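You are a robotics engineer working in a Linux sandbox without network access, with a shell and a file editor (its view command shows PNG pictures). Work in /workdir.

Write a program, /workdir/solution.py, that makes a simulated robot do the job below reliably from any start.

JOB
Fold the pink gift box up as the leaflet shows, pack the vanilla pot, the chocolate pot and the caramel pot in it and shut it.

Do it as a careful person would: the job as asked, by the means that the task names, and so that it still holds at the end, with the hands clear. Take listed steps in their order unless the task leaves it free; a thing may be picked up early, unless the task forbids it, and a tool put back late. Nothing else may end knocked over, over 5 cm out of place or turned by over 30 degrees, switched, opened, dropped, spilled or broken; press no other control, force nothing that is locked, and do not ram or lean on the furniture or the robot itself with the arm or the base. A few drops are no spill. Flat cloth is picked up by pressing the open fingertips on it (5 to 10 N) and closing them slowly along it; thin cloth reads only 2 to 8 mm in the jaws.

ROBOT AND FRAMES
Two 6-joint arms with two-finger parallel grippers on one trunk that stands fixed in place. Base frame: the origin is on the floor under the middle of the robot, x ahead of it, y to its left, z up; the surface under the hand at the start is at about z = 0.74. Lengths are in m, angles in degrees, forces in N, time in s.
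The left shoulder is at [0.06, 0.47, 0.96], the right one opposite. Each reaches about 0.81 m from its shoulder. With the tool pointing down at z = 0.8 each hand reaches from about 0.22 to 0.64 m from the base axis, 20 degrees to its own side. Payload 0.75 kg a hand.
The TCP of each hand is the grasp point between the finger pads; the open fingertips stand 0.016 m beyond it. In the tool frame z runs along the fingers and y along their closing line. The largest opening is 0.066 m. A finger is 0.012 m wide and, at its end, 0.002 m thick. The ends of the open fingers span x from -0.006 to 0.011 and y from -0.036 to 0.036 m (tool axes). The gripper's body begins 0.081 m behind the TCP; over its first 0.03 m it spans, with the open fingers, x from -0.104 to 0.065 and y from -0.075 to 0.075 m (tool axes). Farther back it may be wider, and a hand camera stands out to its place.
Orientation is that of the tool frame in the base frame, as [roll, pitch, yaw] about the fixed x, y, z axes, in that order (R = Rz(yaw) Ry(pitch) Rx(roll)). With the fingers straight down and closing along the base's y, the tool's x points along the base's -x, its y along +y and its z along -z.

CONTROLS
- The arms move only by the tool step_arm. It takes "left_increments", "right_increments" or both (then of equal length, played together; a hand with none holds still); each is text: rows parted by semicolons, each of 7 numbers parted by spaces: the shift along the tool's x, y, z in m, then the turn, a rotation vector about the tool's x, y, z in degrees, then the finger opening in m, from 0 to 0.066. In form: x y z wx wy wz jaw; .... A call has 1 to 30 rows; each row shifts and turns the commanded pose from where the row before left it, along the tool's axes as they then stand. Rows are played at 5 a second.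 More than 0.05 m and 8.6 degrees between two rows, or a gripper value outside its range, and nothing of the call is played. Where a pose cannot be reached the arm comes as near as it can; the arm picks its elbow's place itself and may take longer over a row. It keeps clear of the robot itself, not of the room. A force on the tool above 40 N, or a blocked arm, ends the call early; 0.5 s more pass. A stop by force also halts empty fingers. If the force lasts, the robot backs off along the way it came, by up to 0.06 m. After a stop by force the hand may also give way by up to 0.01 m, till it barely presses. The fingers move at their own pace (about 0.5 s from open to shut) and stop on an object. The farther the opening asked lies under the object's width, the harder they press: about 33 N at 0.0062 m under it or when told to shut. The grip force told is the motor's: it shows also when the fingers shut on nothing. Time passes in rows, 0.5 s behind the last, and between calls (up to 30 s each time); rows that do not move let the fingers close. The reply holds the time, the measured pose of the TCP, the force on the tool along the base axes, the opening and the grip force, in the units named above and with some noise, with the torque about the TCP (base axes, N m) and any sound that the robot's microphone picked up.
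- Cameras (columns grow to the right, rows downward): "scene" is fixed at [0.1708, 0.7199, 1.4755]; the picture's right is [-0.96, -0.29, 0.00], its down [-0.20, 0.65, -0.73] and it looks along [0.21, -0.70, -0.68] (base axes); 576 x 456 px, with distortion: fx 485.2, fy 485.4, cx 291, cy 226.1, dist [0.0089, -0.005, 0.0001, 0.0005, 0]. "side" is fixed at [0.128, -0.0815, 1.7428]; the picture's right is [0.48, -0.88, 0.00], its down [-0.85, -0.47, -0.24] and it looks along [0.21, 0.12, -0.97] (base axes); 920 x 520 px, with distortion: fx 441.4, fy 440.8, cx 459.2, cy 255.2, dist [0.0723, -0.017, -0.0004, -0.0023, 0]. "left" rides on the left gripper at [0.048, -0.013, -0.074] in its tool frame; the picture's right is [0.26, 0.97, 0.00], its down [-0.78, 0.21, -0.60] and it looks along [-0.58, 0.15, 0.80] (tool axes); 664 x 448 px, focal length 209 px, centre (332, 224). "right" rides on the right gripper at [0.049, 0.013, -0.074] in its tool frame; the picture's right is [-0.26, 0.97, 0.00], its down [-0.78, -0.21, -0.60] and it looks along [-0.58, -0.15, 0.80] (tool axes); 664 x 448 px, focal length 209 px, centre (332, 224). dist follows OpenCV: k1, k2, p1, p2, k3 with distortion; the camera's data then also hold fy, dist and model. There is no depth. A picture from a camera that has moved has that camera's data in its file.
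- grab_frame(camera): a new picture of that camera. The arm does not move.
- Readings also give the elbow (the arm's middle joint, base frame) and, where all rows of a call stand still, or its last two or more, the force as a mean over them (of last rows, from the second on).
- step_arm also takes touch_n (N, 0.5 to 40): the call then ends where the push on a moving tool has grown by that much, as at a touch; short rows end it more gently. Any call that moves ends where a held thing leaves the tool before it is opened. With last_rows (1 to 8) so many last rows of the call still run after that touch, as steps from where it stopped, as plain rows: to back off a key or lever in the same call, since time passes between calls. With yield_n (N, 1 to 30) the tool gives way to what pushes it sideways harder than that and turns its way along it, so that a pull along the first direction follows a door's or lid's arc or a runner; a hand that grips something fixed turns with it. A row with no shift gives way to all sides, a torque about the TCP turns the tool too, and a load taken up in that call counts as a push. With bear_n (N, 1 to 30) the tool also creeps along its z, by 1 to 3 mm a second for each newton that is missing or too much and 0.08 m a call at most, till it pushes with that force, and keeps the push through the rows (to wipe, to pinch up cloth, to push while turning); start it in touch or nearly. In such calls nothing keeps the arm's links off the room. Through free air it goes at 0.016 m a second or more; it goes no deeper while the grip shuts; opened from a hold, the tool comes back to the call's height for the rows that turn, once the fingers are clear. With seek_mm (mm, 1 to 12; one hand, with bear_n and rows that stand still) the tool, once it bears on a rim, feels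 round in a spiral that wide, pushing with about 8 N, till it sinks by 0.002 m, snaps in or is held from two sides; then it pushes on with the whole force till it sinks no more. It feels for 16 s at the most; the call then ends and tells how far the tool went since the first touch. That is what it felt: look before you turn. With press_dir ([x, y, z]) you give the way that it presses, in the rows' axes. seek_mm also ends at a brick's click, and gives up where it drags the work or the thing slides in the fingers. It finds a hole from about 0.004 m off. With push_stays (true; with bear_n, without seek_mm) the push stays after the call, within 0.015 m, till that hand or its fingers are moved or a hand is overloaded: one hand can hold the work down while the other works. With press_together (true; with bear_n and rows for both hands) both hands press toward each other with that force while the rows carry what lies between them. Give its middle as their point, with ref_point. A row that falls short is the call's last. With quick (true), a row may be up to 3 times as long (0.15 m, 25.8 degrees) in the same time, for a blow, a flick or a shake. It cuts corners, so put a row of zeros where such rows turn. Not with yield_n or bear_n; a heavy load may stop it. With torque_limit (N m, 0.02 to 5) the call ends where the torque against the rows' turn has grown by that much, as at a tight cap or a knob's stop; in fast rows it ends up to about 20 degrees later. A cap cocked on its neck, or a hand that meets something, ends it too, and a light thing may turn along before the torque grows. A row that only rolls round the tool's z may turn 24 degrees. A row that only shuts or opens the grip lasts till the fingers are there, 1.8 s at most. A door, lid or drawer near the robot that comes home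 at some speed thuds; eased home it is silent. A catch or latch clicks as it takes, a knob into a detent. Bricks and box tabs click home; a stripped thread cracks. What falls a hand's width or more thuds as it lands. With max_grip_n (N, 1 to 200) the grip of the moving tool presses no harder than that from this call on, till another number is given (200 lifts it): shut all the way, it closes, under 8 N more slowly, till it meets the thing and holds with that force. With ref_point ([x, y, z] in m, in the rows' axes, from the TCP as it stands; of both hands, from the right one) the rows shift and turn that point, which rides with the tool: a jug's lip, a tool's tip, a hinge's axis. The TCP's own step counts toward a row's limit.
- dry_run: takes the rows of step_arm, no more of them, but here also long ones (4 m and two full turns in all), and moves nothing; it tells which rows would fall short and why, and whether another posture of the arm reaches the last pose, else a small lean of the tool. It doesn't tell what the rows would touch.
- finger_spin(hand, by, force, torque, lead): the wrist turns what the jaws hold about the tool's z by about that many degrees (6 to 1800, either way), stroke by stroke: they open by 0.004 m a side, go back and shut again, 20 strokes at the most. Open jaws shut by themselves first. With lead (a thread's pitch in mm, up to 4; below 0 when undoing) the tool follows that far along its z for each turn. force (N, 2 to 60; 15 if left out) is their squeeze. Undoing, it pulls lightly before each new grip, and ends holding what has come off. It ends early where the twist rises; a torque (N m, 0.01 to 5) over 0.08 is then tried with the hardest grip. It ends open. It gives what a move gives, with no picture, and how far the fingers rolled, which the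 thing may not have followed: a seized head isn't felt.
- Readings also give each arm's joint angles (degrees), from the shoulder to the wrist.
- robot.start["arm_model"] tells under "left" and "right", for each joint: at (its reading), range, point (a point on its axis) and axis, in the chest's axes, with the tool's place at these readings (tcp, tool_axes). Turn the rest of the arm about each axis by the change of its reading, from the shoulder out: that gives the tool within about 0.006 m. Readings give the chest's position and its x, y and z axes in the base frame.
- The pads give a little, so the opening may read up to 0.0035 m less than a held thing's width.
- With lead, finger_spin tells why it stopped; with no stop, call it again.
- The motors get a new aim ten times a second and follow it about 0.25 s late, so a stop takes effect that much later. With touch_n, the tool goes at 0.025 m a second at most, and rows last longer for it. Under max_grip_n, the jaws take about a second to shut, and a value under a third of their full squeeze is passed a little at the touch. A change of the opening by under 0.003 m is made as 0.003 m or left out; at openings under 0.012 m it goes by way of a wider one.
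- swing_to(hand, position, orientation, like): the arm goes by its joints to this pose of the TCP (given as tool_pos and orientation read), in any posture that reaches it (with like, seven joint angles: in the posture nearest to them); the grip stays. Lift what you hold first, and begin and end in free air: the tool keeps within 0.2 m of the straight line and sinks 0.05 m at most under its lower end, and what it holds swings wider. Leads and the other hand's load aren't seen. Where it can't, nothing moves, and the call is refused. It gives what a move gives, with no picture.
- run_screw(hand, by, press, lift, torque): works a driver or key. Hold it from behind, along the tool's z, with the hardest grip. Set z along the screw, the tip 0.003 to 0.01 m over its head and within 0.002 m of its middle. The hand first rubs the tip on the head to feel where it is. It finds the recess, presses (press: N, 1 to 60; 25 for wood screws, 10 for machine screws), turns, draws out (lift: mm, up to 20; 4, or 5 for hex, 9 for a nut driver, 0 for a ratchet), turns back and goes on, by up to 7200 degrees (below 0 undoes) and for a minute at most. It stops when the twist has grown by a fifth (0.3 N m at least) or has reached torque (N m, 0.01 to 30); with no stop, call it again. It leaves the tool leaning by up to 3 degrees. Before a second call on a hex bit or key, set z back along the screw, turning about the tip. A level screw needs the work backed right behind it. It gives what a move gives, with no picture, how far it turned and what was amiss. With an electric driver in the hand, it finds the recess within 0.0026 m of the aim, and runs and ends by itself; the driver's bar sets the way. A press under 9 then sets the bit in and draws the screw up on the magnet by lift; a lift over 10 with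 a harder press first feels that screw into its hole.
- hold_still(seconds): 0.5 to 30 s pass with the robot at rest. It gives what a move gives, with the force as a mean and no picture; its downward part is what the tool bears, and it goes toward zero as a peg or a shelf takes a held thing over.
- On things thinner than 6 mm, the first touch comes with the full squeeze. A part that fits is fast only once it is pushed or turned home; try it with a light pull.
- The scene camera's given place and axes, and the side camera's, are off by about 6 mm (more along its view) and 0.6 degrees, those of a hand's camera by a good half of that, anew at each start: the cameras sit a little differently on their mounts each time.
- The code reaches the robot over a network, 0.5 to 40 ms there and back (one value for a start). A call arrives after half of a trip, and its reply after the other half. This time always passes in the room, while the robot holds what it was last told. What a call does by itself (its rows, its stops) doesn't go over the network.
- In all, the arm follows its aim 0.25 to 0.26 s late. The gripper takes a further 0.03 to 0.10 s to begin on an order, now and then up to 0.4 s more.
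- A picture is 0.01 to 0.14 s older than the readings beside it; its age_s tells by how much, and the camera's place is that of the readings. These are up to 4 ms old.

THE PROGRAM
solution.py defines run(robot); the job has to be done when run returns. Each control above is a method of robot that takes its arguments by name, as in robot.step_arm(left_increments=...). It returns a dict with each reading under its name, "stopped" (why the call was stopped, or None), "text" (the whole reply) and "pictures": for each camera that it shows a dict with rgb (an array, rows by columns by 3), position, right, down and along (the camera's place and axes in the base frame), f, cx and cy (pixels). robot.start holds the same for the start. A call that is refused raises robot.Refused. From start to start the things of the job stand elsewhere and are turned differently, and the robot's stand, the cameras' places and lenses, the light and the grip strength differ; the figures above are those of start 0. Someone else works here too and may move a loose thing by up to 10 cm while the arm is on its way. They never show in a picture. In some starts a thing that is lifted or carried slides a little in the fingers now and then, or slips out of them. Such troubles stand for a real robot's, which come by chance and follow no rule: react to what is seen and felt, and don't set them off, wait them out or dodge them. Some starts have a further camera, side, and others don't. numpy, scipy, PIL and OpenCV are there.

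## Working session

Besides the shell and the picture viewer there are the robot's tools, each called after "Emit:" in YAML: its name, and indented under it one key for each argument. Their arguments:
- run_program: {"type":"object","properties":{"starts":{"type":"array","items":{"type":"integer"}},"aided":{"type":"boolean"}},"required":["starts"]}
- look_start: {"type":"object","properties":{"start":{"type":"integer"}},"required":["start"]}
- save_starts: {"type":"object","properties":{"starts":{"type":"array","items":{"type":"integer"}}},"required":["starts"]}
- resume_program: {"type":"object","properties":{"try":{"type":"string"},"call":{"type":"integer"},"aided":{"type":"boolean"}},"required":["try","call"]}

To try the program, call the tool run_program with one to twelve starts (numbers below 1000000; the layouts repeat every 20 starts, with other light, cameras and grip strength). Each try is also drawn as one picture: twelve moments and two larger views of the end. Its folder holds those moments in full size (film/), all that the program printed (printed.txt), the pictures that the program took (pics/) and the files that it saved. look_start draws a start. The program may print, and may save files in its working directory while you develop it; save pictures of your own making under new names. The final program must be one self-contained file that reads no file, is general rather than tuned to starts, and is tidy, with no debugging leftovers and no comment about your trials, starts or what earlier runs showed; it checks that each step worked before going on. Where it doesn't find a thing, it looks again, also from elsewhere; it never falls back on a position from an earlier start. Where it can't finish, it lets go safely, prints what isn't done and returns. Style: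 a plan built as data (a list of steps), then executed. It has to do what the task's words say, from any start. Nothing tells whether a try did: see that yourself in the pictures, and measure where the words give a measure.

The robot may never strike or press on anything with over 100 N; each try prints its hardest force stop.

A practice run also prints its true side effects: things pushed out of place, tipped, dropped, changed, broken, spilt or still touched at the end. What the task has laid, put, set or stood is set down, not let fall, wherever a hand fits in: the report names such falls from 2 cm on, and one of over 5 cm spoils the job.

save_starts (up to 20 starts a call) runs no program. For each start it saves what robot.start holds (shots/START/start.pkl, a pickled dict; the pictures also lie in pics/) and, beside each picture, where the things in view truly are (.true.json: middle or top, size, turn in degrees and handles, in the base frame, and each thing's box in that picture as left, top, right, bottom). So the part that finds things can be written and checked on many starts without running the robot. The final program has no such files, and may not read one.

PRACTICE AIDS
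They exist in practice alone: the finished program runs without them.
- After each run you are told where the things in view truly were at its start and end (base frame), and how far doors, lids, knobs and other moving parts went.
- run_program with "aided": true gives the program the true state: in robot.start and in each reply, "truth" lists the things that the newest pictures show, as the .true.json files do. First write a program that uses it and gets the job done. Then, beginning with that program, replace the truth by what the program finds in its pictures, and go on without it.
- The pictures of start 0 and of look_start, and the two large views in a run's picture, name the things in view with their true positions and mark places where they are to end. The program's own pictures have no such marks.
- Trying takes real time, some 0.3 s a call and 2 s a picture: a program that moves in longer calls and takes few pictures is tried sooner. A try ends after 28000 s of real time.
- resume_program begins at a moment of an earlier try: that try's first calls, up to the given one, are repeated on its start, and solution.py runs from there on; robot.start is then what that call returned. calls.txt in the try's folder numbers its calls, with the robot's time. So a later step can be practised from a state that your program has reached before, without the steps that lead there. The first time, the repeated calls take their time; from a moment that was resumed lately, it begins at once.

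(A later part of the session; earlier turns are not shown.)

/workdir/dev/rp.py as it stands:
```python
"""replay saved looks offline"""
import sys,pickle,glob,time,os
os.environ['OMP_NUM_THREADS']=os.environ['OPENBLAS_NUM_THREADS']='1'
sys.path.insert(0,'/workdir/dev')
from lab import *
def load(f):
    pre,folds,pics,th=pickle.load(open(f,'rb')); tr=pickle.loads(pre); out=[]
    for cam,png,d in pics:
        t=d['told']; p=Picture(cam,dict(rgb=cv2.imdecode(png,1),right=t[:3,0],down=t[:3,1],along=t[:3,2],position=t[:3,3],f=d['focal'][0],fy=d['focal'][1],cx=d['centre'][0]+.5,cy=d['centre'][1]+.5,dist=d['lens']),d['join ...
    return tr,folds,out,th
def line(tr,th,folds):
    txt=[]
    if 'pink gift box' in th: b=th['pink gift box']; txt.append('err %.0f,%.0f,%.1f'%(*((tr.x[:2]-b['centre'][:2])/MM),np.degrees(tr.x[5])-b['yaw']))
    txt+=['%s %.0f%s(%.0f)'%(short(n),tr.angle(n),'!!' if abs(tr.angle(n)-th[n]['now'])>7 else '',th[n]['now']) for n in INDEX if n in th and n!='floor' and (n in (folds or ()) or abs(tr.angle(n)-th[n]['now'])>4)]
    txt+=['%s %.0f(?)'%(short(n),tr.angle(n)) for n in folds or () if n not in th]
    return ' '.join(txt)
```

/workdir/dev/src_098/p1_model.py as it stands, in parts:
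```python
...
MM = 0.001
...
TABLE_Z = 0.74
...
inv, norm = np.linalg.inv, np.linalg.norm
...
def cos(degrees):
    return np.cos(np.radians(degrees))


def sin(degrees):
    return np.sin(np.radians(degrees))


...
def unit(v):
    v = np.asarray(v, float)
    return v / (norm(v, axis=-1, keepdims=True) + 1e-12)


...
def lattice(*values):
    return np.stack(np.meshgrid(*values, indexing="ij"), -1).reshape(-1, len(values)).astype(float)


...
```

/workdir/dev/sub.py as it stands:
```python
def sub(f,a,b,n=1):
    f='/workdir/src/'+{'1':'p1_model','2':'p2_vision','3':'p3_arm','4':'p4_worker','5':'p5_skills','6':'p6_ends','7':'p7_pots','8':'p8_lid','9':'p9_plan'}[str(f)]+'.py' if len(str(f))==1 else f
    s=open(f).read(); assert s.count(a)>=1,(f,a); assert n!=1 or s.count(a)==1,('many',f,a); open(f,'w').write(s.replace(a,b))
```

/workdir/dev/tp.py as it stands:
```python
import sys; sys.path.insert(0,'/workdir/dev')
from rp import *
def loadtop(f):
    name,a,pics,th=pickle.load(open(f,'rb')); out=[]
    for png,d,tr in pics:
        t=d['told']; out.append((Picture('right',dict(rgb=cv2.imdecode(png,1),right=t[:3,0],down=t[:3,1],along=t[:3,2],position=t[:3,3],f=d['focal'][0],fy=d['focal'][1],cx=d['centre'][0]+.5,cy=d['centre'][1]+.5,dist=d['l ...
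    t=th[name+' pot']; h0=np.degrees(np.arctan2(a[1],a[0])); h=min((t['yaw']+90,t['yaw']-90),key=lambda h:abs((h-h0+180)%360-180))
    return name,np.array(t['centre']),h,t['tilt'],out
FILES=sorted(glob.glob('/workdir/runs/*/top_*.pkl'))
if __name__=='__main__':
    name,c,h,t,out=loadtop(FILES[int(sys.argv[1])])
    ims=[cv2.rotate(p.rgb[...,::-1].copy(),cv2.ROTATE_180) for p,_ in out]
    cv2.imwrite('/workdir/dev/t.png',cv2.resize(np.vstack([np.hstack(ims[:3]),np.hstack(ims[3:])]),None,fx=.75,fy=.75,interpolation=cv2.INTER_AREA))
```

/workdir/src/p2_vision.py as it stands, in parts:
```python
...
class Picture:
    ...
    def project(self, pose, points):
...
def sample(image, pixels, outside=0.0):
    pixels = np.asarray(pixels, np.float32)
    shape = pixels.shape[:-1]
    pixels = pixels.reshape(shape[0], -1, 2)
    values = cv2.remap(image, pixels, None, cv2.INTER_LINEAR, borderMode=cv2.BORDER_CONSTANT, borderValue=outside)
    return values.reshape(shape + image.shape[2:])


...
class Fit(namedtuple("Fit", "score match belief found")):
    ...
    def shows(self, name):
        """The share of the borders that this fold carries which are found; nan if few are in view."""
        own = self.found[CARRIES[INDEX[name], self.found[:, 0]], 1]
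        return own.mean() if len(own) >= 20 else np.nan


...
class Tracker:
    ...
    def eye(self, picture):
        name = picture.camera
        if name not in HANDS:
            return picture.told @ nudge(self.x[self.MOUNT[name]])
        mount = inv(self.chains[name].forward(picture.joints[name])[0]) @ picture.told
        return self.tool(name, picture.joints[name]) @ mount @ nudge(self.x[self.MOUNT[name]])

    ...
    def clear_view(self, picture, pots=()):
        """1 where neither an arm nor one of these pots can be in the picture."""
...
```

View /workdir/dev/t.png

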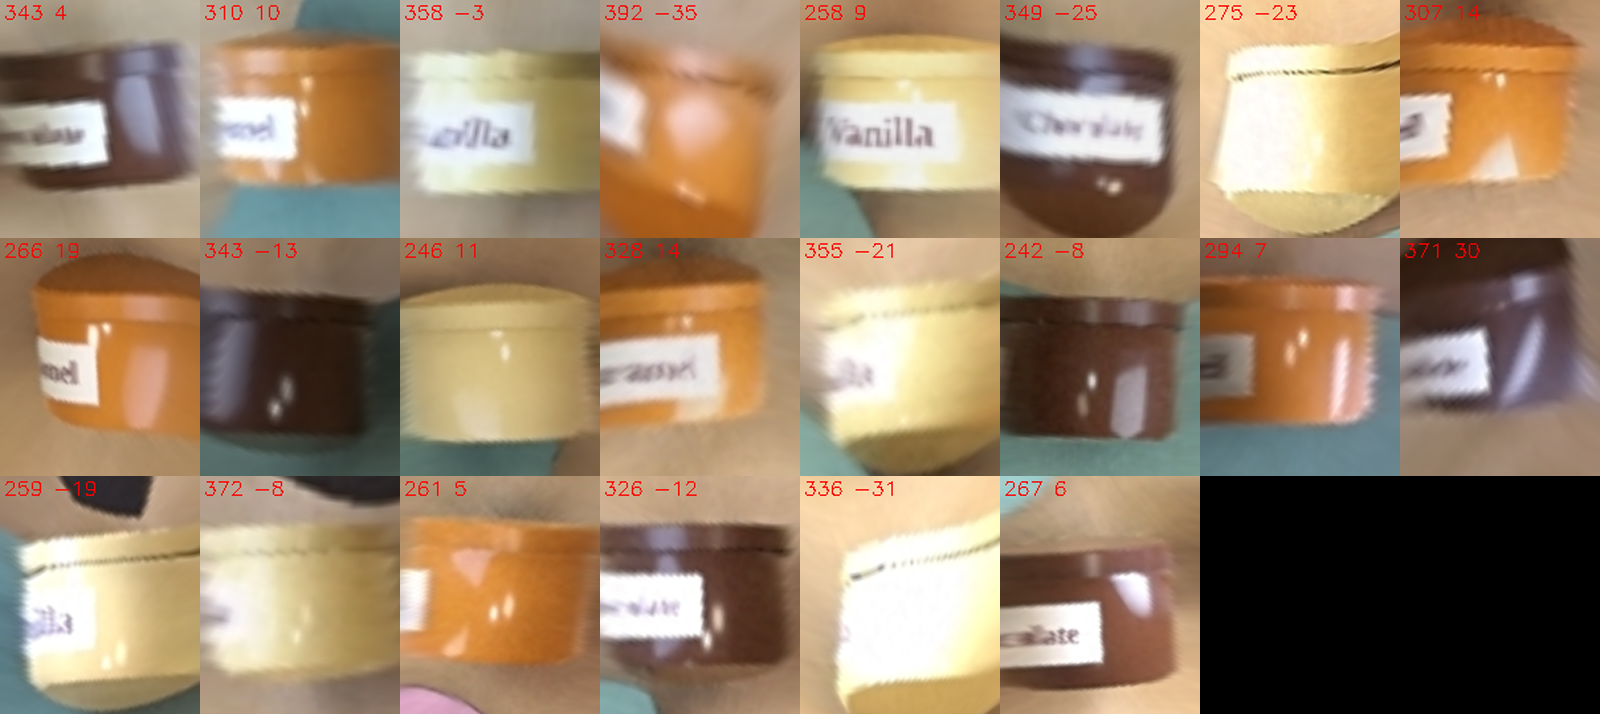

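```bash
cd /workdir; cat dev/build.py; python3 - <<'E'
import sys; sys.path.insert(0,'dev')
from sub import sub
sub(7,'''def pot_aim(cap, axes):''','''# ---------------------------------------------------------------- a pot that has fallen
# A guess at a pot is its middle (m), then the heading and the rise (degrees) of its axis from foot to cap.

def pot_axis(guess):
    heading, rise = guess[..., 3], guess[..., 4]
    return np.stack([cos(heading) * cos(rise), sin(heading) * cos(rise), sin(rise)], -1)


def on_pots(view, guesses, points):
    """Pixels of points on guessed pots. The points (mm) go across the axis, off it toward the eye,
    along it toward the cap, and along it toward the eye."""
    (picture, eye), middle, axis = view, guesses[:, :3], pot_axis(guesses)
    sight = eye[:3, 3] - middle
    along = (sight * axis).sum(1, keepdims=True)
    near = unit(sight - along * axis)
    axes = np.stack([np.cross(axis, near), near, axis, np.sign(along) * axis], 1)
    return picture.project(eye, middle[:, None] + np.multiply(points, MM) @ axes)[0]


def outline_fit(views, guesses, blur):
    """For each guess, how well the pictures' edges run along its silhouette."""
    def outline(step):
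        return ([(r, 0, h + step, 0) for r in (-24, 24) for h in range(-15, 16, 10)]
                + [(22.5 * cos(a + step), 22.5 * sin(a + step) * s, 0, -21.5 * s) for s in (-1, 1) for a in range(30, 151, 20)])

    total = 0
    for view in views:
        picture = view[0]
        down, right = np.gradient(picture.colour, axis=(0, 1))
        edge = ((right + 1j * down) ** 2).sum(2) / ((down ** 2 + right ** 2).sum(2) + 0.02 ** 2) * picture.clear
        field = cv2.GaussianBlur(np.dstack([edge.real, edge.imag]).astype(np.float32), (0, 0), blur)
        pixel, onward = (on_pots(view, guesses, outline(step)) for step in (0, 1))
        along = -(sample(field, pixel) @ (1, 1j) * (unit(onward - pixel) @ (1, -1j)) ** 2).real
        card = sample(np.float32((picture.pink > 0.85) & (picture.light > 4.2)), (2 * pixel + pixel.mean(1, keepdims=True)) / 3)
        total += np.maximum(along.mean(1) - card.mean(1), 0) ** 2
    return np.sqrt(total / len(views))


def groove_fit(views, guess):
    """How clearly the dark line under the cap shows."""
    band = [(24 * sin(a), 24 * cos(a), h, 0) for a in range(-50, 51, 5) for h in np.arange(9.5, 19.6, 0.5)]
    lights = [sample(view[0].light, on_pots(view, guess[None], band)).reshape(21, -1) for view in views]
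    return np.mean([np.median((np.minimum(light[:, :-8], light[:, 8:]) - light[:, 4:-4]).max(1)) for light in lights])


def refine_guess(views, guess):
    for step, blur in ((2.6, 2.0), (1.3, 1.0)):
        guesses = guess + lattice(*[np.arange(-2, 3) * MM] * 3, np.arange(-3, 4) * 2.3, [0]) * step
        scores = outline_fit(views, guesses, blur)
        guess = guesses[scores.argmax()]
    return scores.max(), guess


def search_pot(views, xs, ys, axes):
    """The best few guesses at a pot in a region, with their scores, for these headings and rises."""
    sets = [lattice(xs, ys, [TABLE_Z + 28 * MM], [heading], [rise]) for heading, rise in axes]
    guesses, scores = np.vstack(sets), np.concatenate([outline_fit(views, guesses, 2.5) for guesses in sets])
    found = []
    for _ in range(4):
        best = guesses[scores.argmax()]
        scores[(norm(guesses[:, :2] - best[:2], axis=1) < 20 * MM) & (np.abs(pot_axis(guesses) @ pot_axis(best)) > 0.7)] = -1
        found.append(refine_guess(views, best))
    return sorted(found, key=lambda one: -one[0])


def pot_aim(cap, axes):''')
E
cat > dev/tp5.py <<'E'
from tp import *
from multiprocessing import Pool
AX=[(h,0) for h in range(0,180,20)]+[(0,90)]
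def one(f):
    name,c,h,t,out=loadtop(f); views=[]
    for p,tr in out:
        p.clear=tr.clear_view(p,[q for n,q in tr.pots.items() if n!=name]); views.append((p,tr.eye(p)))
    t0=time.time(); F=search_pot(views,np.arange(.2,.6,.005),np.arange(-.36,.2,.005),AX); s,b=F[0]
    far=[r[0] for r in F if norm(r[1][:2]-b[:2])>.03]+[0]
    g=np.r_[c,h,0]; vs=sorted(views,key=lambda v:-outline_fit([v],g[None],2)[0])[:2]; g=refine_guess(vs,g)[1]
    return '%s %-9s t%3d s=%.2f 2nd=%.2f err %s head %.0f rise %.0f %.0fs groove %s'%(f[-17:-4],name,t,s,far[0],np.round((b[:3]-c)/MM),(b[3]-h+90)%180-90,b[4],time.time()-t0,' '.join('%.3f'%groove_fit(vs,g+(0,0,0,k,0)) for k in(0,180,90,270)))
if __name__=='__main__':
    with Pool() as p:
        for r in p.imap(one,FILES): print(r)
E
cd dev; time python3 tp5.py
```

```text
"""concatenate the parts into one file"""
import glob,re,sys
HEAD='''"""Fold a mailer box from its flat blank, pack three pots in it and shut it, with two arms.

The blank is modelled as hinged panels. Every look fits that model, together with the errors of
the arms and cameras, to the card's edges, and all moves are given in the box's own frame. Card
springs back, so each crease is folded well past its place. The job is the list PLAN at the end;
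each step is checked by eye, ear or grip, and is tried again if it has not worked.
"""
'''
parts=[re.sub(r'^from p\d_\w+ import \*\n+','',open(f).read()) for f in sorted(glob.glob('/workdir/src/p?_*.py'))]
open(sys.argv[1] if len(sys.argv)>1 else '/workdir/solution.py','w').write(HEAD+'\n\n'.join(parts))
start22/top_0 chocolate t 89 s=0.72 2nd=0.00 err [ 1. -0. -4.] head 1 rise 0 10s groove 0.013 0.058 -0.016 0.003
start22/top_1 caramel   t 89 s=0.72 2nd=0.00 err [ 1.  0. -3.] head 2 rise 0 10s groove 0.021 -0.004 -0.000 -0.036
start22/top_2 vanilla   t 89 s=0.41 2nd=0.35 err [-160.   50.   -4.] head 37 rise 0 10s groove 0.053 -0.006 -0.028 -0.023
start23/top_0 caramel   t 89 s=0.49 2nd=0.35 err [-0.  4.  3.] head -4 rise 0 10s groove -0.019 -0.016 -0.004 0.007
start23/top_1 vanilla   t 89 s=0.79 2nd=0.34 err [0. 1. 1.] head 0 rise 0 10s groove 0.030 0.006 -0.004 -0.026
start23/top_2 chocolate t 89 s=0.53 2nd=0.00 err [2. 3. 3.] head 1 rise 0 11s groove 0.044 -0.044 0.000 0.034
start25/top_0 chocolate t  0 s=0.50 2nd=0.36 err [-2. -2. -0.] head -87 rise 90 10s groove 0.001 0.006 -0.002 -0.008
start25/top_1 vanilla   t 89 s=0.73 2nd=0.37 err [-4. -1.  3.] head -3 rise 0 10s groove 0.263 0.003 -0.000 -0.030
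start25/top_2 caramel   t 89 s=0.56 2nd=0.37 err [-4. -3.  0.] head -7 rise 0 10s groove 0.021 -0.021 0.015 0.005
start27/top_0 caramel   t 89 s=0.75 2nd=0.31 err [5. 0. 0.] head 1 rise 0 10s groove 0.027 0.007 -0.006 -0.035
start27/top_1 chocolate t 89 s=0.68 2nd=0.00 err [ 8. -1. -3.] head -2 rise 0 10s groove 0.027 -0.014 -0.002 -0.024
start27/top_2 vanilla   t 91 s=0.81 2nd=0.42 err [4. 0. 2.] head 2 rise 0 11s groove 0.028 0.001 -0.018 -0.030
start29/top_0 caramel   t 89 s=0.73 2nd=0.00 err [-4. -3. -2.] head -3 rise 0 11s groove -0.016 0.004 0.018 -0.018
start29/top_1 vanilla   t 89 s=0.34 2nd=0.32 err [-153.  146.   -4.] head 38 rise 0 12s groove 0.045 -0.017 -0.005 -0.019
start29/top_2 chocolate t 89 s=0.81 2nd=0.00 err [-1. -1. -1.] head -1 rise 0 10s groove 0.010 0.021 0.008 0.062
start31/top_0 caramel   t 89 s=0.68 2nd=0.00 err [-4. -0.  0.] head -1 rise 0 11s groove 0.013 -0.001 -0.045 0.016
start31/top_1 chocolate t 89 s=0.43 2nd=0.36 err [-5.  2.  1.] head 4 rise 0 11s groove -0.019 0.036 -0.010 0.032
start31/top_2 vanilla   t 89 s=0.77 2nd=0.34 err [-4.  2.  2.] head 2 rise 0 10s groove 0.055 -0.009 -0.001 -0.038
start33/top_0 vanilla   t 89 s=0.41 2nd=0.29 err [-152.  103.   -4.] head -71 rise 0 10s groove 0.015 -0.002 0.005 -0.014
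start33/top_1 caramel   t 89 s=0.78 2nd=0.42 err [2. 0. 0.] head -4 rise 0 10s groove 0.017 0.009 0.004 -0.027
start33/top_2 chocolate t 89 s=0.72 2nd=0.42 err [ 1. -2. -1.] head 3 rise 0 11s groove 0.144 -0.006 0.030 0.010
start36/top_0 vanilla   t 89 s=0.49 2nd=0.40 err [-4. -4. -4.] head -2 rise 0 12s groove 0.036 -0.000 0.000 -0.015
start36/top_1 caramel   t104 s=0.56 2nd=0.40 err [-6. -2. -4.] head -24 rise 0 12s groove 0.016 0.018 0.000 -0.007
start36/top_2 chocolate t 89 s=0.66 2nd=0.40 err [-6. -3. -2.] head 1 rise 0 12s groove 0.035 0.026 -0.009 0.006
real	2m13.742s
user	4m4.826s
sys	0m13.583s
```

```bash
cd /workdir; wc -l src/*.py; ls dev; cat src/p9_plan.py
```

```text
  279 src/p1_model.py
  434 src/p2_vision.py
  192 src/p3_arm.py
  239 src/p4_worker.py
  246 src/p5_skills.py
  165 src/p6_ends.py
  232 src/p7_pots.py
  160 src/p8_lid.py
   76 src/p9_plan.py
 2023 total
__pycache__
an1.py
an2.py
an3.py
an4.py
an5.py
box0.py
build.py
built.py
built_095.py
c1_model.py
c2_vision.py
c3_arm.py
cam.py
caprect.pkl
capres.pkl
caps1.py
caps2.py
caps3.py
caps4.py
caps5.py
caps5.txt
capset.pkl
dbg.py
ed1.py
ed2.py
ed3.py
fb.py
fb2.py
fing.py
fk.py
flat.png
kin.py
lab.py
last.sh
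lib0.py
lib1.py
m_scene.png
mkcaps.py
mont.py
off.py
ov.py
pk.py
pm.py
r1.py
r2.py
r3.py
r4.py
r5.py
reach1.py
rp.py
rt.py
s2.py
s3.py
show.py
sk.py
sm.sh
src_096
src_098
st.sh
stub.py
sub.py
t.png
t1.py
t2.png
t2.py
t3.py
t4.py
t5.py
t6.py
t7.py
test1.py
top.py
tp.py
tp2.py
tp3.py
tp4.py
tp5.py
v1.py
from p8_lid import *


# ---------------------------------------------------------------- the plan

# least: the angles that these folds must be seen to keep before the step counts as done.
Step = namedtuple("Step", "text action arguments least tries", defaults=((), {}, 4))
FOLDING_ACTIONS = (pry, fold_front, raise_back, crease_back, fold_ear, stand_wall)

PLAN = [
    Step("find the blank", find_blank),
    Step("find the pots", find_pots),
    Step("slide the blank between the hands", drag_blank),
    Step("start the front wall", pry, ("front", (-40, -106.8), -V, 38, 12), {"front": 11}, 8),
    Step("raise the front wall", fold_front, (), {"front": 72}),
    Step("start the left wing", pry, ("left wing", (-146.8, 169), -U, 28, 6), {"left wing": 11}, 8),
    Step("start the left end", pry, ("left inner", (-221, 22), -U, 42, 6), {"left inner": 14}, 8),
    Step("start the right end", pry, ("right inner", (221, -22), U, 42, 6), {"right inner": 14}, 8),
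    Step("lift the back wall", raise_back, (), {"back": 30}),
    Step("raise the back wall", crease_back, (), {"back": 64}),
    *[Step(f"fold in the {hand} {wall} ear", fold_ear, (hand, wall), {f"{hand} {wall} ear": 72})
      for hand in HANDS for wall in ("back", "front")],
    Step("stand the front wall upright", stand_wall, ("front",), {"front": 81}),
    Step("raise the right end wall", raise_end, (RIGHT,), {"right outer": 28}),
    Step("lock the right end wall", lock_end, (RIGHT,), {"right outer": 85}),
    Step("raise the left end wall", raise_end, (LEFT,), {"left outer": 28}),
    Step("lock the left end wall", lock_end, (LEFT,), {"left outer": 85}),
    Step("slide the box to the pots", slide_to_pots),
    *[Step(f"pack the {name} pot", pack_pot, (name,)) for name in BERTHS],
    Step("fold the lid's wings", fold_wings, (), {"left wing": 52, "right wing": 52}),
    Step("fold the tuck flap", fold_tuck, (), {"tuck": 48}),
    Step("put the wings inside the end walls", enter_wings, (), {"lid": 33, "left wing": 80, "right wing": 80}),
    Step("put the tuck flap inside the front wall", enter_tuck),
    Step("press the lid shut", press_lid, (), {"lid": 87}),
]


def let_go(job):
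    """Take both hands off the box, whatever they were doing; one that only holds it goes last."""
    for hand in sorted(HANDS, key=lambda hand: job.engaged[hand] in ("floor", "ear", "end")):
        for action in (job.withdraw, job.park):
            try:
                action(hand)
            except Trouble as trouble:
                print(f"  while letting go: {trouble}")


def carry_out(job, step):
    """Try a step till it is seen to have worked; False if it never is."""
    for _ in range(step.tries):
        try:
            if step.action in FOLDING_ACTIONS and off_place(job, FOLDING_PLACE, 22 * MM, 9):
                drag_blank(job)
            step.action(job, *step.arguments)
        except Trouble as trouble:
            print(f"  {step.text}: {trouble}")
            let_go(job)
            job.tracker.loosen(5 * MM)
            with suppress(Trouble):
                job.look(*HANDS, "scene", folds={name: job.angle(name) for name in {*step.least, *job.tracker.bent_folds()}})
            continue
        short = [name for name, least in step.least.items() if job.angle(name) < least]
        if not short:
            return True
        print(f"  {step.text}: not folded far enough: {', '.join(short)}")
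    return False


def run(robot):
    job = Worker(robot)
    for number, step in enumerate(PLAN):
        if not carry_out(job, step):
            let_go(job)
            print("Not done:", "; ".join(left.text for left in PLAN[number:]))
            return
        print("Done:", step.text)
```

```bash
cd /workdir; cat src/p7_pots.py
```

```text
from p6_ends import *


# ---------------------------------------------------------------- the pots

# Each pot's place along the box (mm), and how far the hand leans to reach it.
BERTHS = {"vanilla": (-59, 28), "chocolate": (0, 18), "caramel": (59, 8)}
ON_BOARD, ON_FLOOR = TABLE_Z + POT_HEIGHT + np.array([BOARD_HEIGHT, CARD])


def box_point(job, place):
    return job.aim_at(frame(place)).point


def in_box(job, place):
    return (np.abs(box_point(job, place)[:2]) < (105, 51)).all()


def caps_around(job, picture, middle, reach):
    """Pot caps on the board, on the table or in the box, best first."""
    tracker, caps = job.tracker, []
    eye, poses = tracker.eye(picture)[:3, 3], tracker.poses()
    found = [cap for z in (ON_BOARD, ON_FLOOR) for cap in tracker.caps_in(picture, np.r_[middle[:2], z], reach, 0.55)]
    for cap in sorted(found, key=lambda cap: -cap.score - 0.15 * (cap.place[2] == ON_BOARD)):
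        hidden = ray_hits(poses, eye, cap.place[None]).min() < 1
        afloat = cap.place[2] == ON_BOARD and in_box(job, cap.place)
        if not (hidden or afloat) and all(norm(cap.place - other.place) > 35 * MM for other in caps):
            caps.append(cap)
    return caps


def find_pots(job):
    """Find the three pots and tell them apart by their caps: vanilla is palest, chocolate darkest."""
    for shift in (None, (0, 0, 70), (-30, 70, 40), (60, 20, 70), (-60, 0, 100)):
        if shift:
            job.travel(RIGHT, job.parking(RIGHT).moved(*shift))
        caps = caps_around(job, job.look(RIGHT), np.array([0.4, -0.17]), 0.2)[:3]
        if len(caps) == 3:
            caps.sort(key=lambda cap: cap.colour[0] - cap.colour[1])
            job.tracker.pots = {name: cap.place for name, cap in zip(("chocolate", "caramel", "vanilla"), caps)}
            return
    raise Trouble("not all three pots are in sight")


def sight_pots(job, name, reach=0.13):
    """Look around a pot. Each keeps a cap that is still at its place, and this one gets the nearest left.
    Gives the pots that were seen."""
    pots, seen = job.tracker.pots, set()
    places = [cap.place for cap in caps_around(job, job.look(RIGHT), pots[name], reach)]
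    for within, names in ((20 * MM, BERTHS), (2 * reach, [name]), (120 * MM, BERTHS)):
        for pot in names:
            gaps = [norm(place - pots[pot]) for place in places]
            if pot not in seen and min(gaps, default=np.inf) < within:
                pots[pot] = places.pop(int(np.argmin(gaps)))
                seen.add(pot)
    return seen


# ---------------------------------------------------------------- a pot that has fallen
# A guess at a pot is its middle (m), then the heading and the rise (degrees) of its axis from foot to cap.

def pot_axis(guess):
    heading, rise = guess[..., 3], guess[..., 4]
    return np.stack([cos(heading) * cos(rise), sin(heading) * cos(rise), sin(rise)], -1)


def on_pots(view, guesses, points):
    """Pixels of points on guessed pots. The points (mm) go across the axis, off it toward the eye,
    along it toward the cap, and along it toward the eye."""
    (picture, eye), middle, axis = view, guesses[:, :3], pot_axis(guesses)
    sight = eye[:3, 3] - middle
    along = (sight * axis).sum(1, keepdims=True)
    near = unit(sight - along * axis)
    axes = np.stack([np.cross(axis, near), near, axis, np.sign(along) * axis], 1)
    return picture.project(eye, middle[:, None] + np.multiply(points, MM) @ axes)[0]


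def outline_fit(views, guesses, blur):
    """For each guess, how well the pictures' edges run along its silhouette."""
    def outline(step):
        return ([(r, 0, h + step, 0) for r in (-24, 24) for h in range(-15, 16, 10)]
                + [(22.5 * cos(a + step), 22.5 * sin(a + step) * s, 0, -21.5 * s) for s in (-1, 1) for a in range(30, 151, 20)])

    total = 0
    for view in views:
        picture = view[0]
        down, right = np.gradient(picture.colour, axis=(0, 1))
        edge = ((right + 1j * down) ** 2).sum(2) / ((down ** 2 + right ** 2).sum(2) + 0.02 ** 2) * picture.clear
        field = cv2.GaussianBlur(np.dstack([edge.real, edge.imag]).astype(np.float32), (0, 0), blur)
        pixel, onward = (on_pots(view, guesses, outline(step)) for step in (0, 1))
        along = -(sample(field, pixel) @ (1, 1j) * (unit(onward - pixel) @ (1, -1j)) ** 2).real
        card = sample(np.float32((picture.pink > 0.85) & (picture.light > 4.2)), (2 * pixel + pixel.mean(1, keepdims=True)) / 3)
        total += np.maximum(along.mean(1) - card.mean(1), 0) ** 2
    return np.sqrt(total / len(views))


def groove_fit(views, guess):
    """How clearly the dark line under the cap shows."""
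    band = [(24 * sin(a), 24 * cos(a), h, 0) for a in range(-50, 51, 5) for h in np.arange(9.5, 19.6, 0.5)]
    lights = [sample(view[0].light, on_pots(view, guess[None], band)).reshape(21, -1) for view in views]
    return np.mean([np.median((np.minimum(light[:, :-8], light[:, 8:]) - light[:, 4:-4]).max(1)) for light in lights])


def refine_guess(views, guess):
    for step, blur in ((2.6, 2.0), (1.3, 1.0)):
        guesses = guess + lattice(*[np.arange(-2, 3) * MM] * 3, np.arange(-3, 4) * 2.3, [0]) * step
        scores = outline_fit(views, guesses, blur)
        guess = guesses[scores.argmax()]
    return scores.max(), guess


def search_pot(views, xs, ys, axes):
    """The best few guesses at a pot in a region, with their scores, for these headings and rises."""
    sets = [lattice(xs, ys, [TABLE_Z + 28 * MM], [heading], [rise]) for heading, rise in axes]
    guesses, scores = np.vstack(sets), np.concatenate([outline_fit(views, guesses, 2.5) for guesses in sets])
    found = []
    for _ in range(4):
        best = guesses[scores.argmax()]
        scores[(norm(guesses[:, :2] - best[:2], axis=1) < 20 * MM) & (np.abs(pot_axis(guesses) @ pot_axis(best)) > 0.7)] = -1
        found.append(refine_guess(views, best))
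    return sorted(found, key=lambda one: -one[0])


def pot_aim(cap, axes):
    return Aim(cap - 9 * W + 8 * axes[:, 2], axes)


def best_grasp(job, name):
    """The grasp, turned about the pot's axis, that the arm reaches and that leaves most room for the fingers."""
    tracker, chain = job.tracker, job.chains[RIGHT]
    cap, axes = box_point(job, tracker.pots[name]), tool_axes(90, BERTHS[name][1])
    points = np.vstack([tracker.faces()] + [place + POT_SKIN for pot, place in tracker.pots.items() if pot != name])

    def cost(spin):
        tool = job.spot(pot_aim(cap, turn(np.radians(spin) * W) @ axes)).pose @ inv(TIP)
        hover = frame(45 * MM * W) @ tool
        joints, miss = job.joints_for(RIGHT, hover @ TIP, chain.posture(hover))
        room = min(clearance(pose, 66 * MM, points) for pose in (tool, hover)) / MM
        return abs(spin) / 20 - min(room, 12) + 5 * miss / MM + max(20 - np.degrees(joints[4]), 0) / 2

    return pot_aim(cap, turn(np.radians(min(range(-90, 91, 15), key=cost)) * W) @ axes)


def hover_over(job, name):
    """Hover over a pot till two looks agree on its place; look from higher up if it isn't there."""
    pots, height = job.tracker.pots, 70
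    for _ in range(8):
        job.travel(RIGHT, best_grasp(job, name).moved(w=height).opened(66))
        before = pots[name]
        if name not in sight_pots(job, name, 0.06 + height * MM):
            height = min(height + 50, 170)
        elif height == 40 and norm((pots[name] - before)[:2]) < 3 * MM:
            return
        else:
            height = 40
    raise Trouble(f"the {name} pot is not in sight")


def grip_pot(job, name):
    grasp = pot_aim(box_point(job, job.tracker.pots[name]), job.here(RIGHT).axes)
    job.engaged[RIGHT] = "pot"
    job.glide(RIGHT, grasp.moved(w=25))
    job.settle(RIGHT, grasp, step=10)
    if job.here(RIGHT).point[2] > grasp.point[2] + 4:
        raise Trouble(f"the fingers don't get down beside the {name} pot")
    job.go(RIGHT, *[grasp.opened(jaw) for jaw in (58, 30, 30, 30, 30, 30)], max_grip_n=25)
    if not 44 < job.width(RIGHT) < 52:
        raise Trouble(f"the {name} pot is not between the fingers")
    return grasp


def carry_pot(job, name, way, cap):
    """Take a gripped pot along a way, see how far it has slid in the fingers, and lower it till it stands."""
    tracker, down = job.tracker, pot_aim(cap, way[-1].axes)
    job.go(RIGHT, job.here(RIGHT).moved(w=8), way[0], step=12)
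    job.glide(RIGHT, *way[1:])
    tracker.pots[name] = held = apply(tracker.desk(), (job.here(RIGHT).point + cap - down.point) * MM)
    picture = job.look(RIGHT)
    if job.width(RIGHT) < 44:
        raise Slip(f"the {name} pot has left the fingers")
    found = [(seen.score, slid) for slid in range(0, 16, 3)
             for seen in tracker.caps_in(picture, held - slid * MM * W, 4 * MM, 0.4)]
    down = down.moved(w=max(max(found, default=(0, 0))[1] - 2, 0))
    job.settle(RIGHT, down.moved(w=52))
    job.feel_way(RIGHT, down.moved(w=32), step=8)
    job.glide(RIGHT, down.moved(w=10))
    job.go(RIGHT, down, down.moved(w=-2).pushing(3), step=3)
    tracker.pots[name] = apply(tracker.desk(), cap * MM)
    here = job.here(RIGHT)
    job.go(RIGHT, *[here.opened(56)] * 4)
    job.go(RIGHT, here.moved(w=30), here.moved(w=85), step=12)
    job.engaged[RIGHT] = None


def move_pot(job, name):
    """Take a pot in over the right end wall to its place, clear of its neighbour; put it back if that fails."""
    pots, (u, lean) = job.tracker.pots, BERTHS[name]
    neighbours = [box_point(job, pots[pot])[0] for pot in job.packed if BERTHS[pot][0] < u]
    cap = np.array([min(max([u] + [other + 58 for other in neighbours]), u + 8), 1, (CARD + POT_HEIGHT) / MM])
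    origin, above = box_point(job, pots[name]), pot_aim(cap, tool_axes(90, lean)).moved(w=70)
    entry = [] if in_box(job, pots[name]) else [above.moved(u=max(origin[0], 190) - cap[0])]
    grasp = grip_pot(job, name)
    way = [grasp.moved(w=above.point[2] - grasp.point[2]), *entry, above]
    try:
        carry_pot(job, name, way, cap)
    except Trouble:
        if job.width(RIGHT) < 44:
            pots[name] = np.r_[job.tip(RIGHT)[:2, 3], ON_BOARD]
        elif job.width(RIGHT) < 52:
            here = job.here(RIGHT)
            carry_pot(job, name, [here.moved(w=above.point[2] - here.point[2]), *entry, way[0]], origin)
        raise


def in_berth(job, name):
    u, v, _ = box_point(job, job.tracker.pots[name])
    return abs(u - BERTHS[name][0]) < 12 and -11 < v < 27


def pack_pot(job, name):
    """Pack a pot. It and those before it must be seen standing in their places, out of the way of the lid's flaps."""
    wanted = list(BERTHS)[:list(BERTHS).index(name) + 1]
    job.park(LEFT)
    for pot in wanted:
        if pot not in job.packed:
            hover_over(job, pot)
            if not in_berth(job, pot):
                move_pot(job, pot)
            seen = sight_pots(job, pot)
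            job.packed = {other for other in job.packed | ({pot} & seen) if in_berth(job, other)}
    if len(job.packed) < len(wanted):
        raise Trouble("a pot is not seen standing in its place")
```

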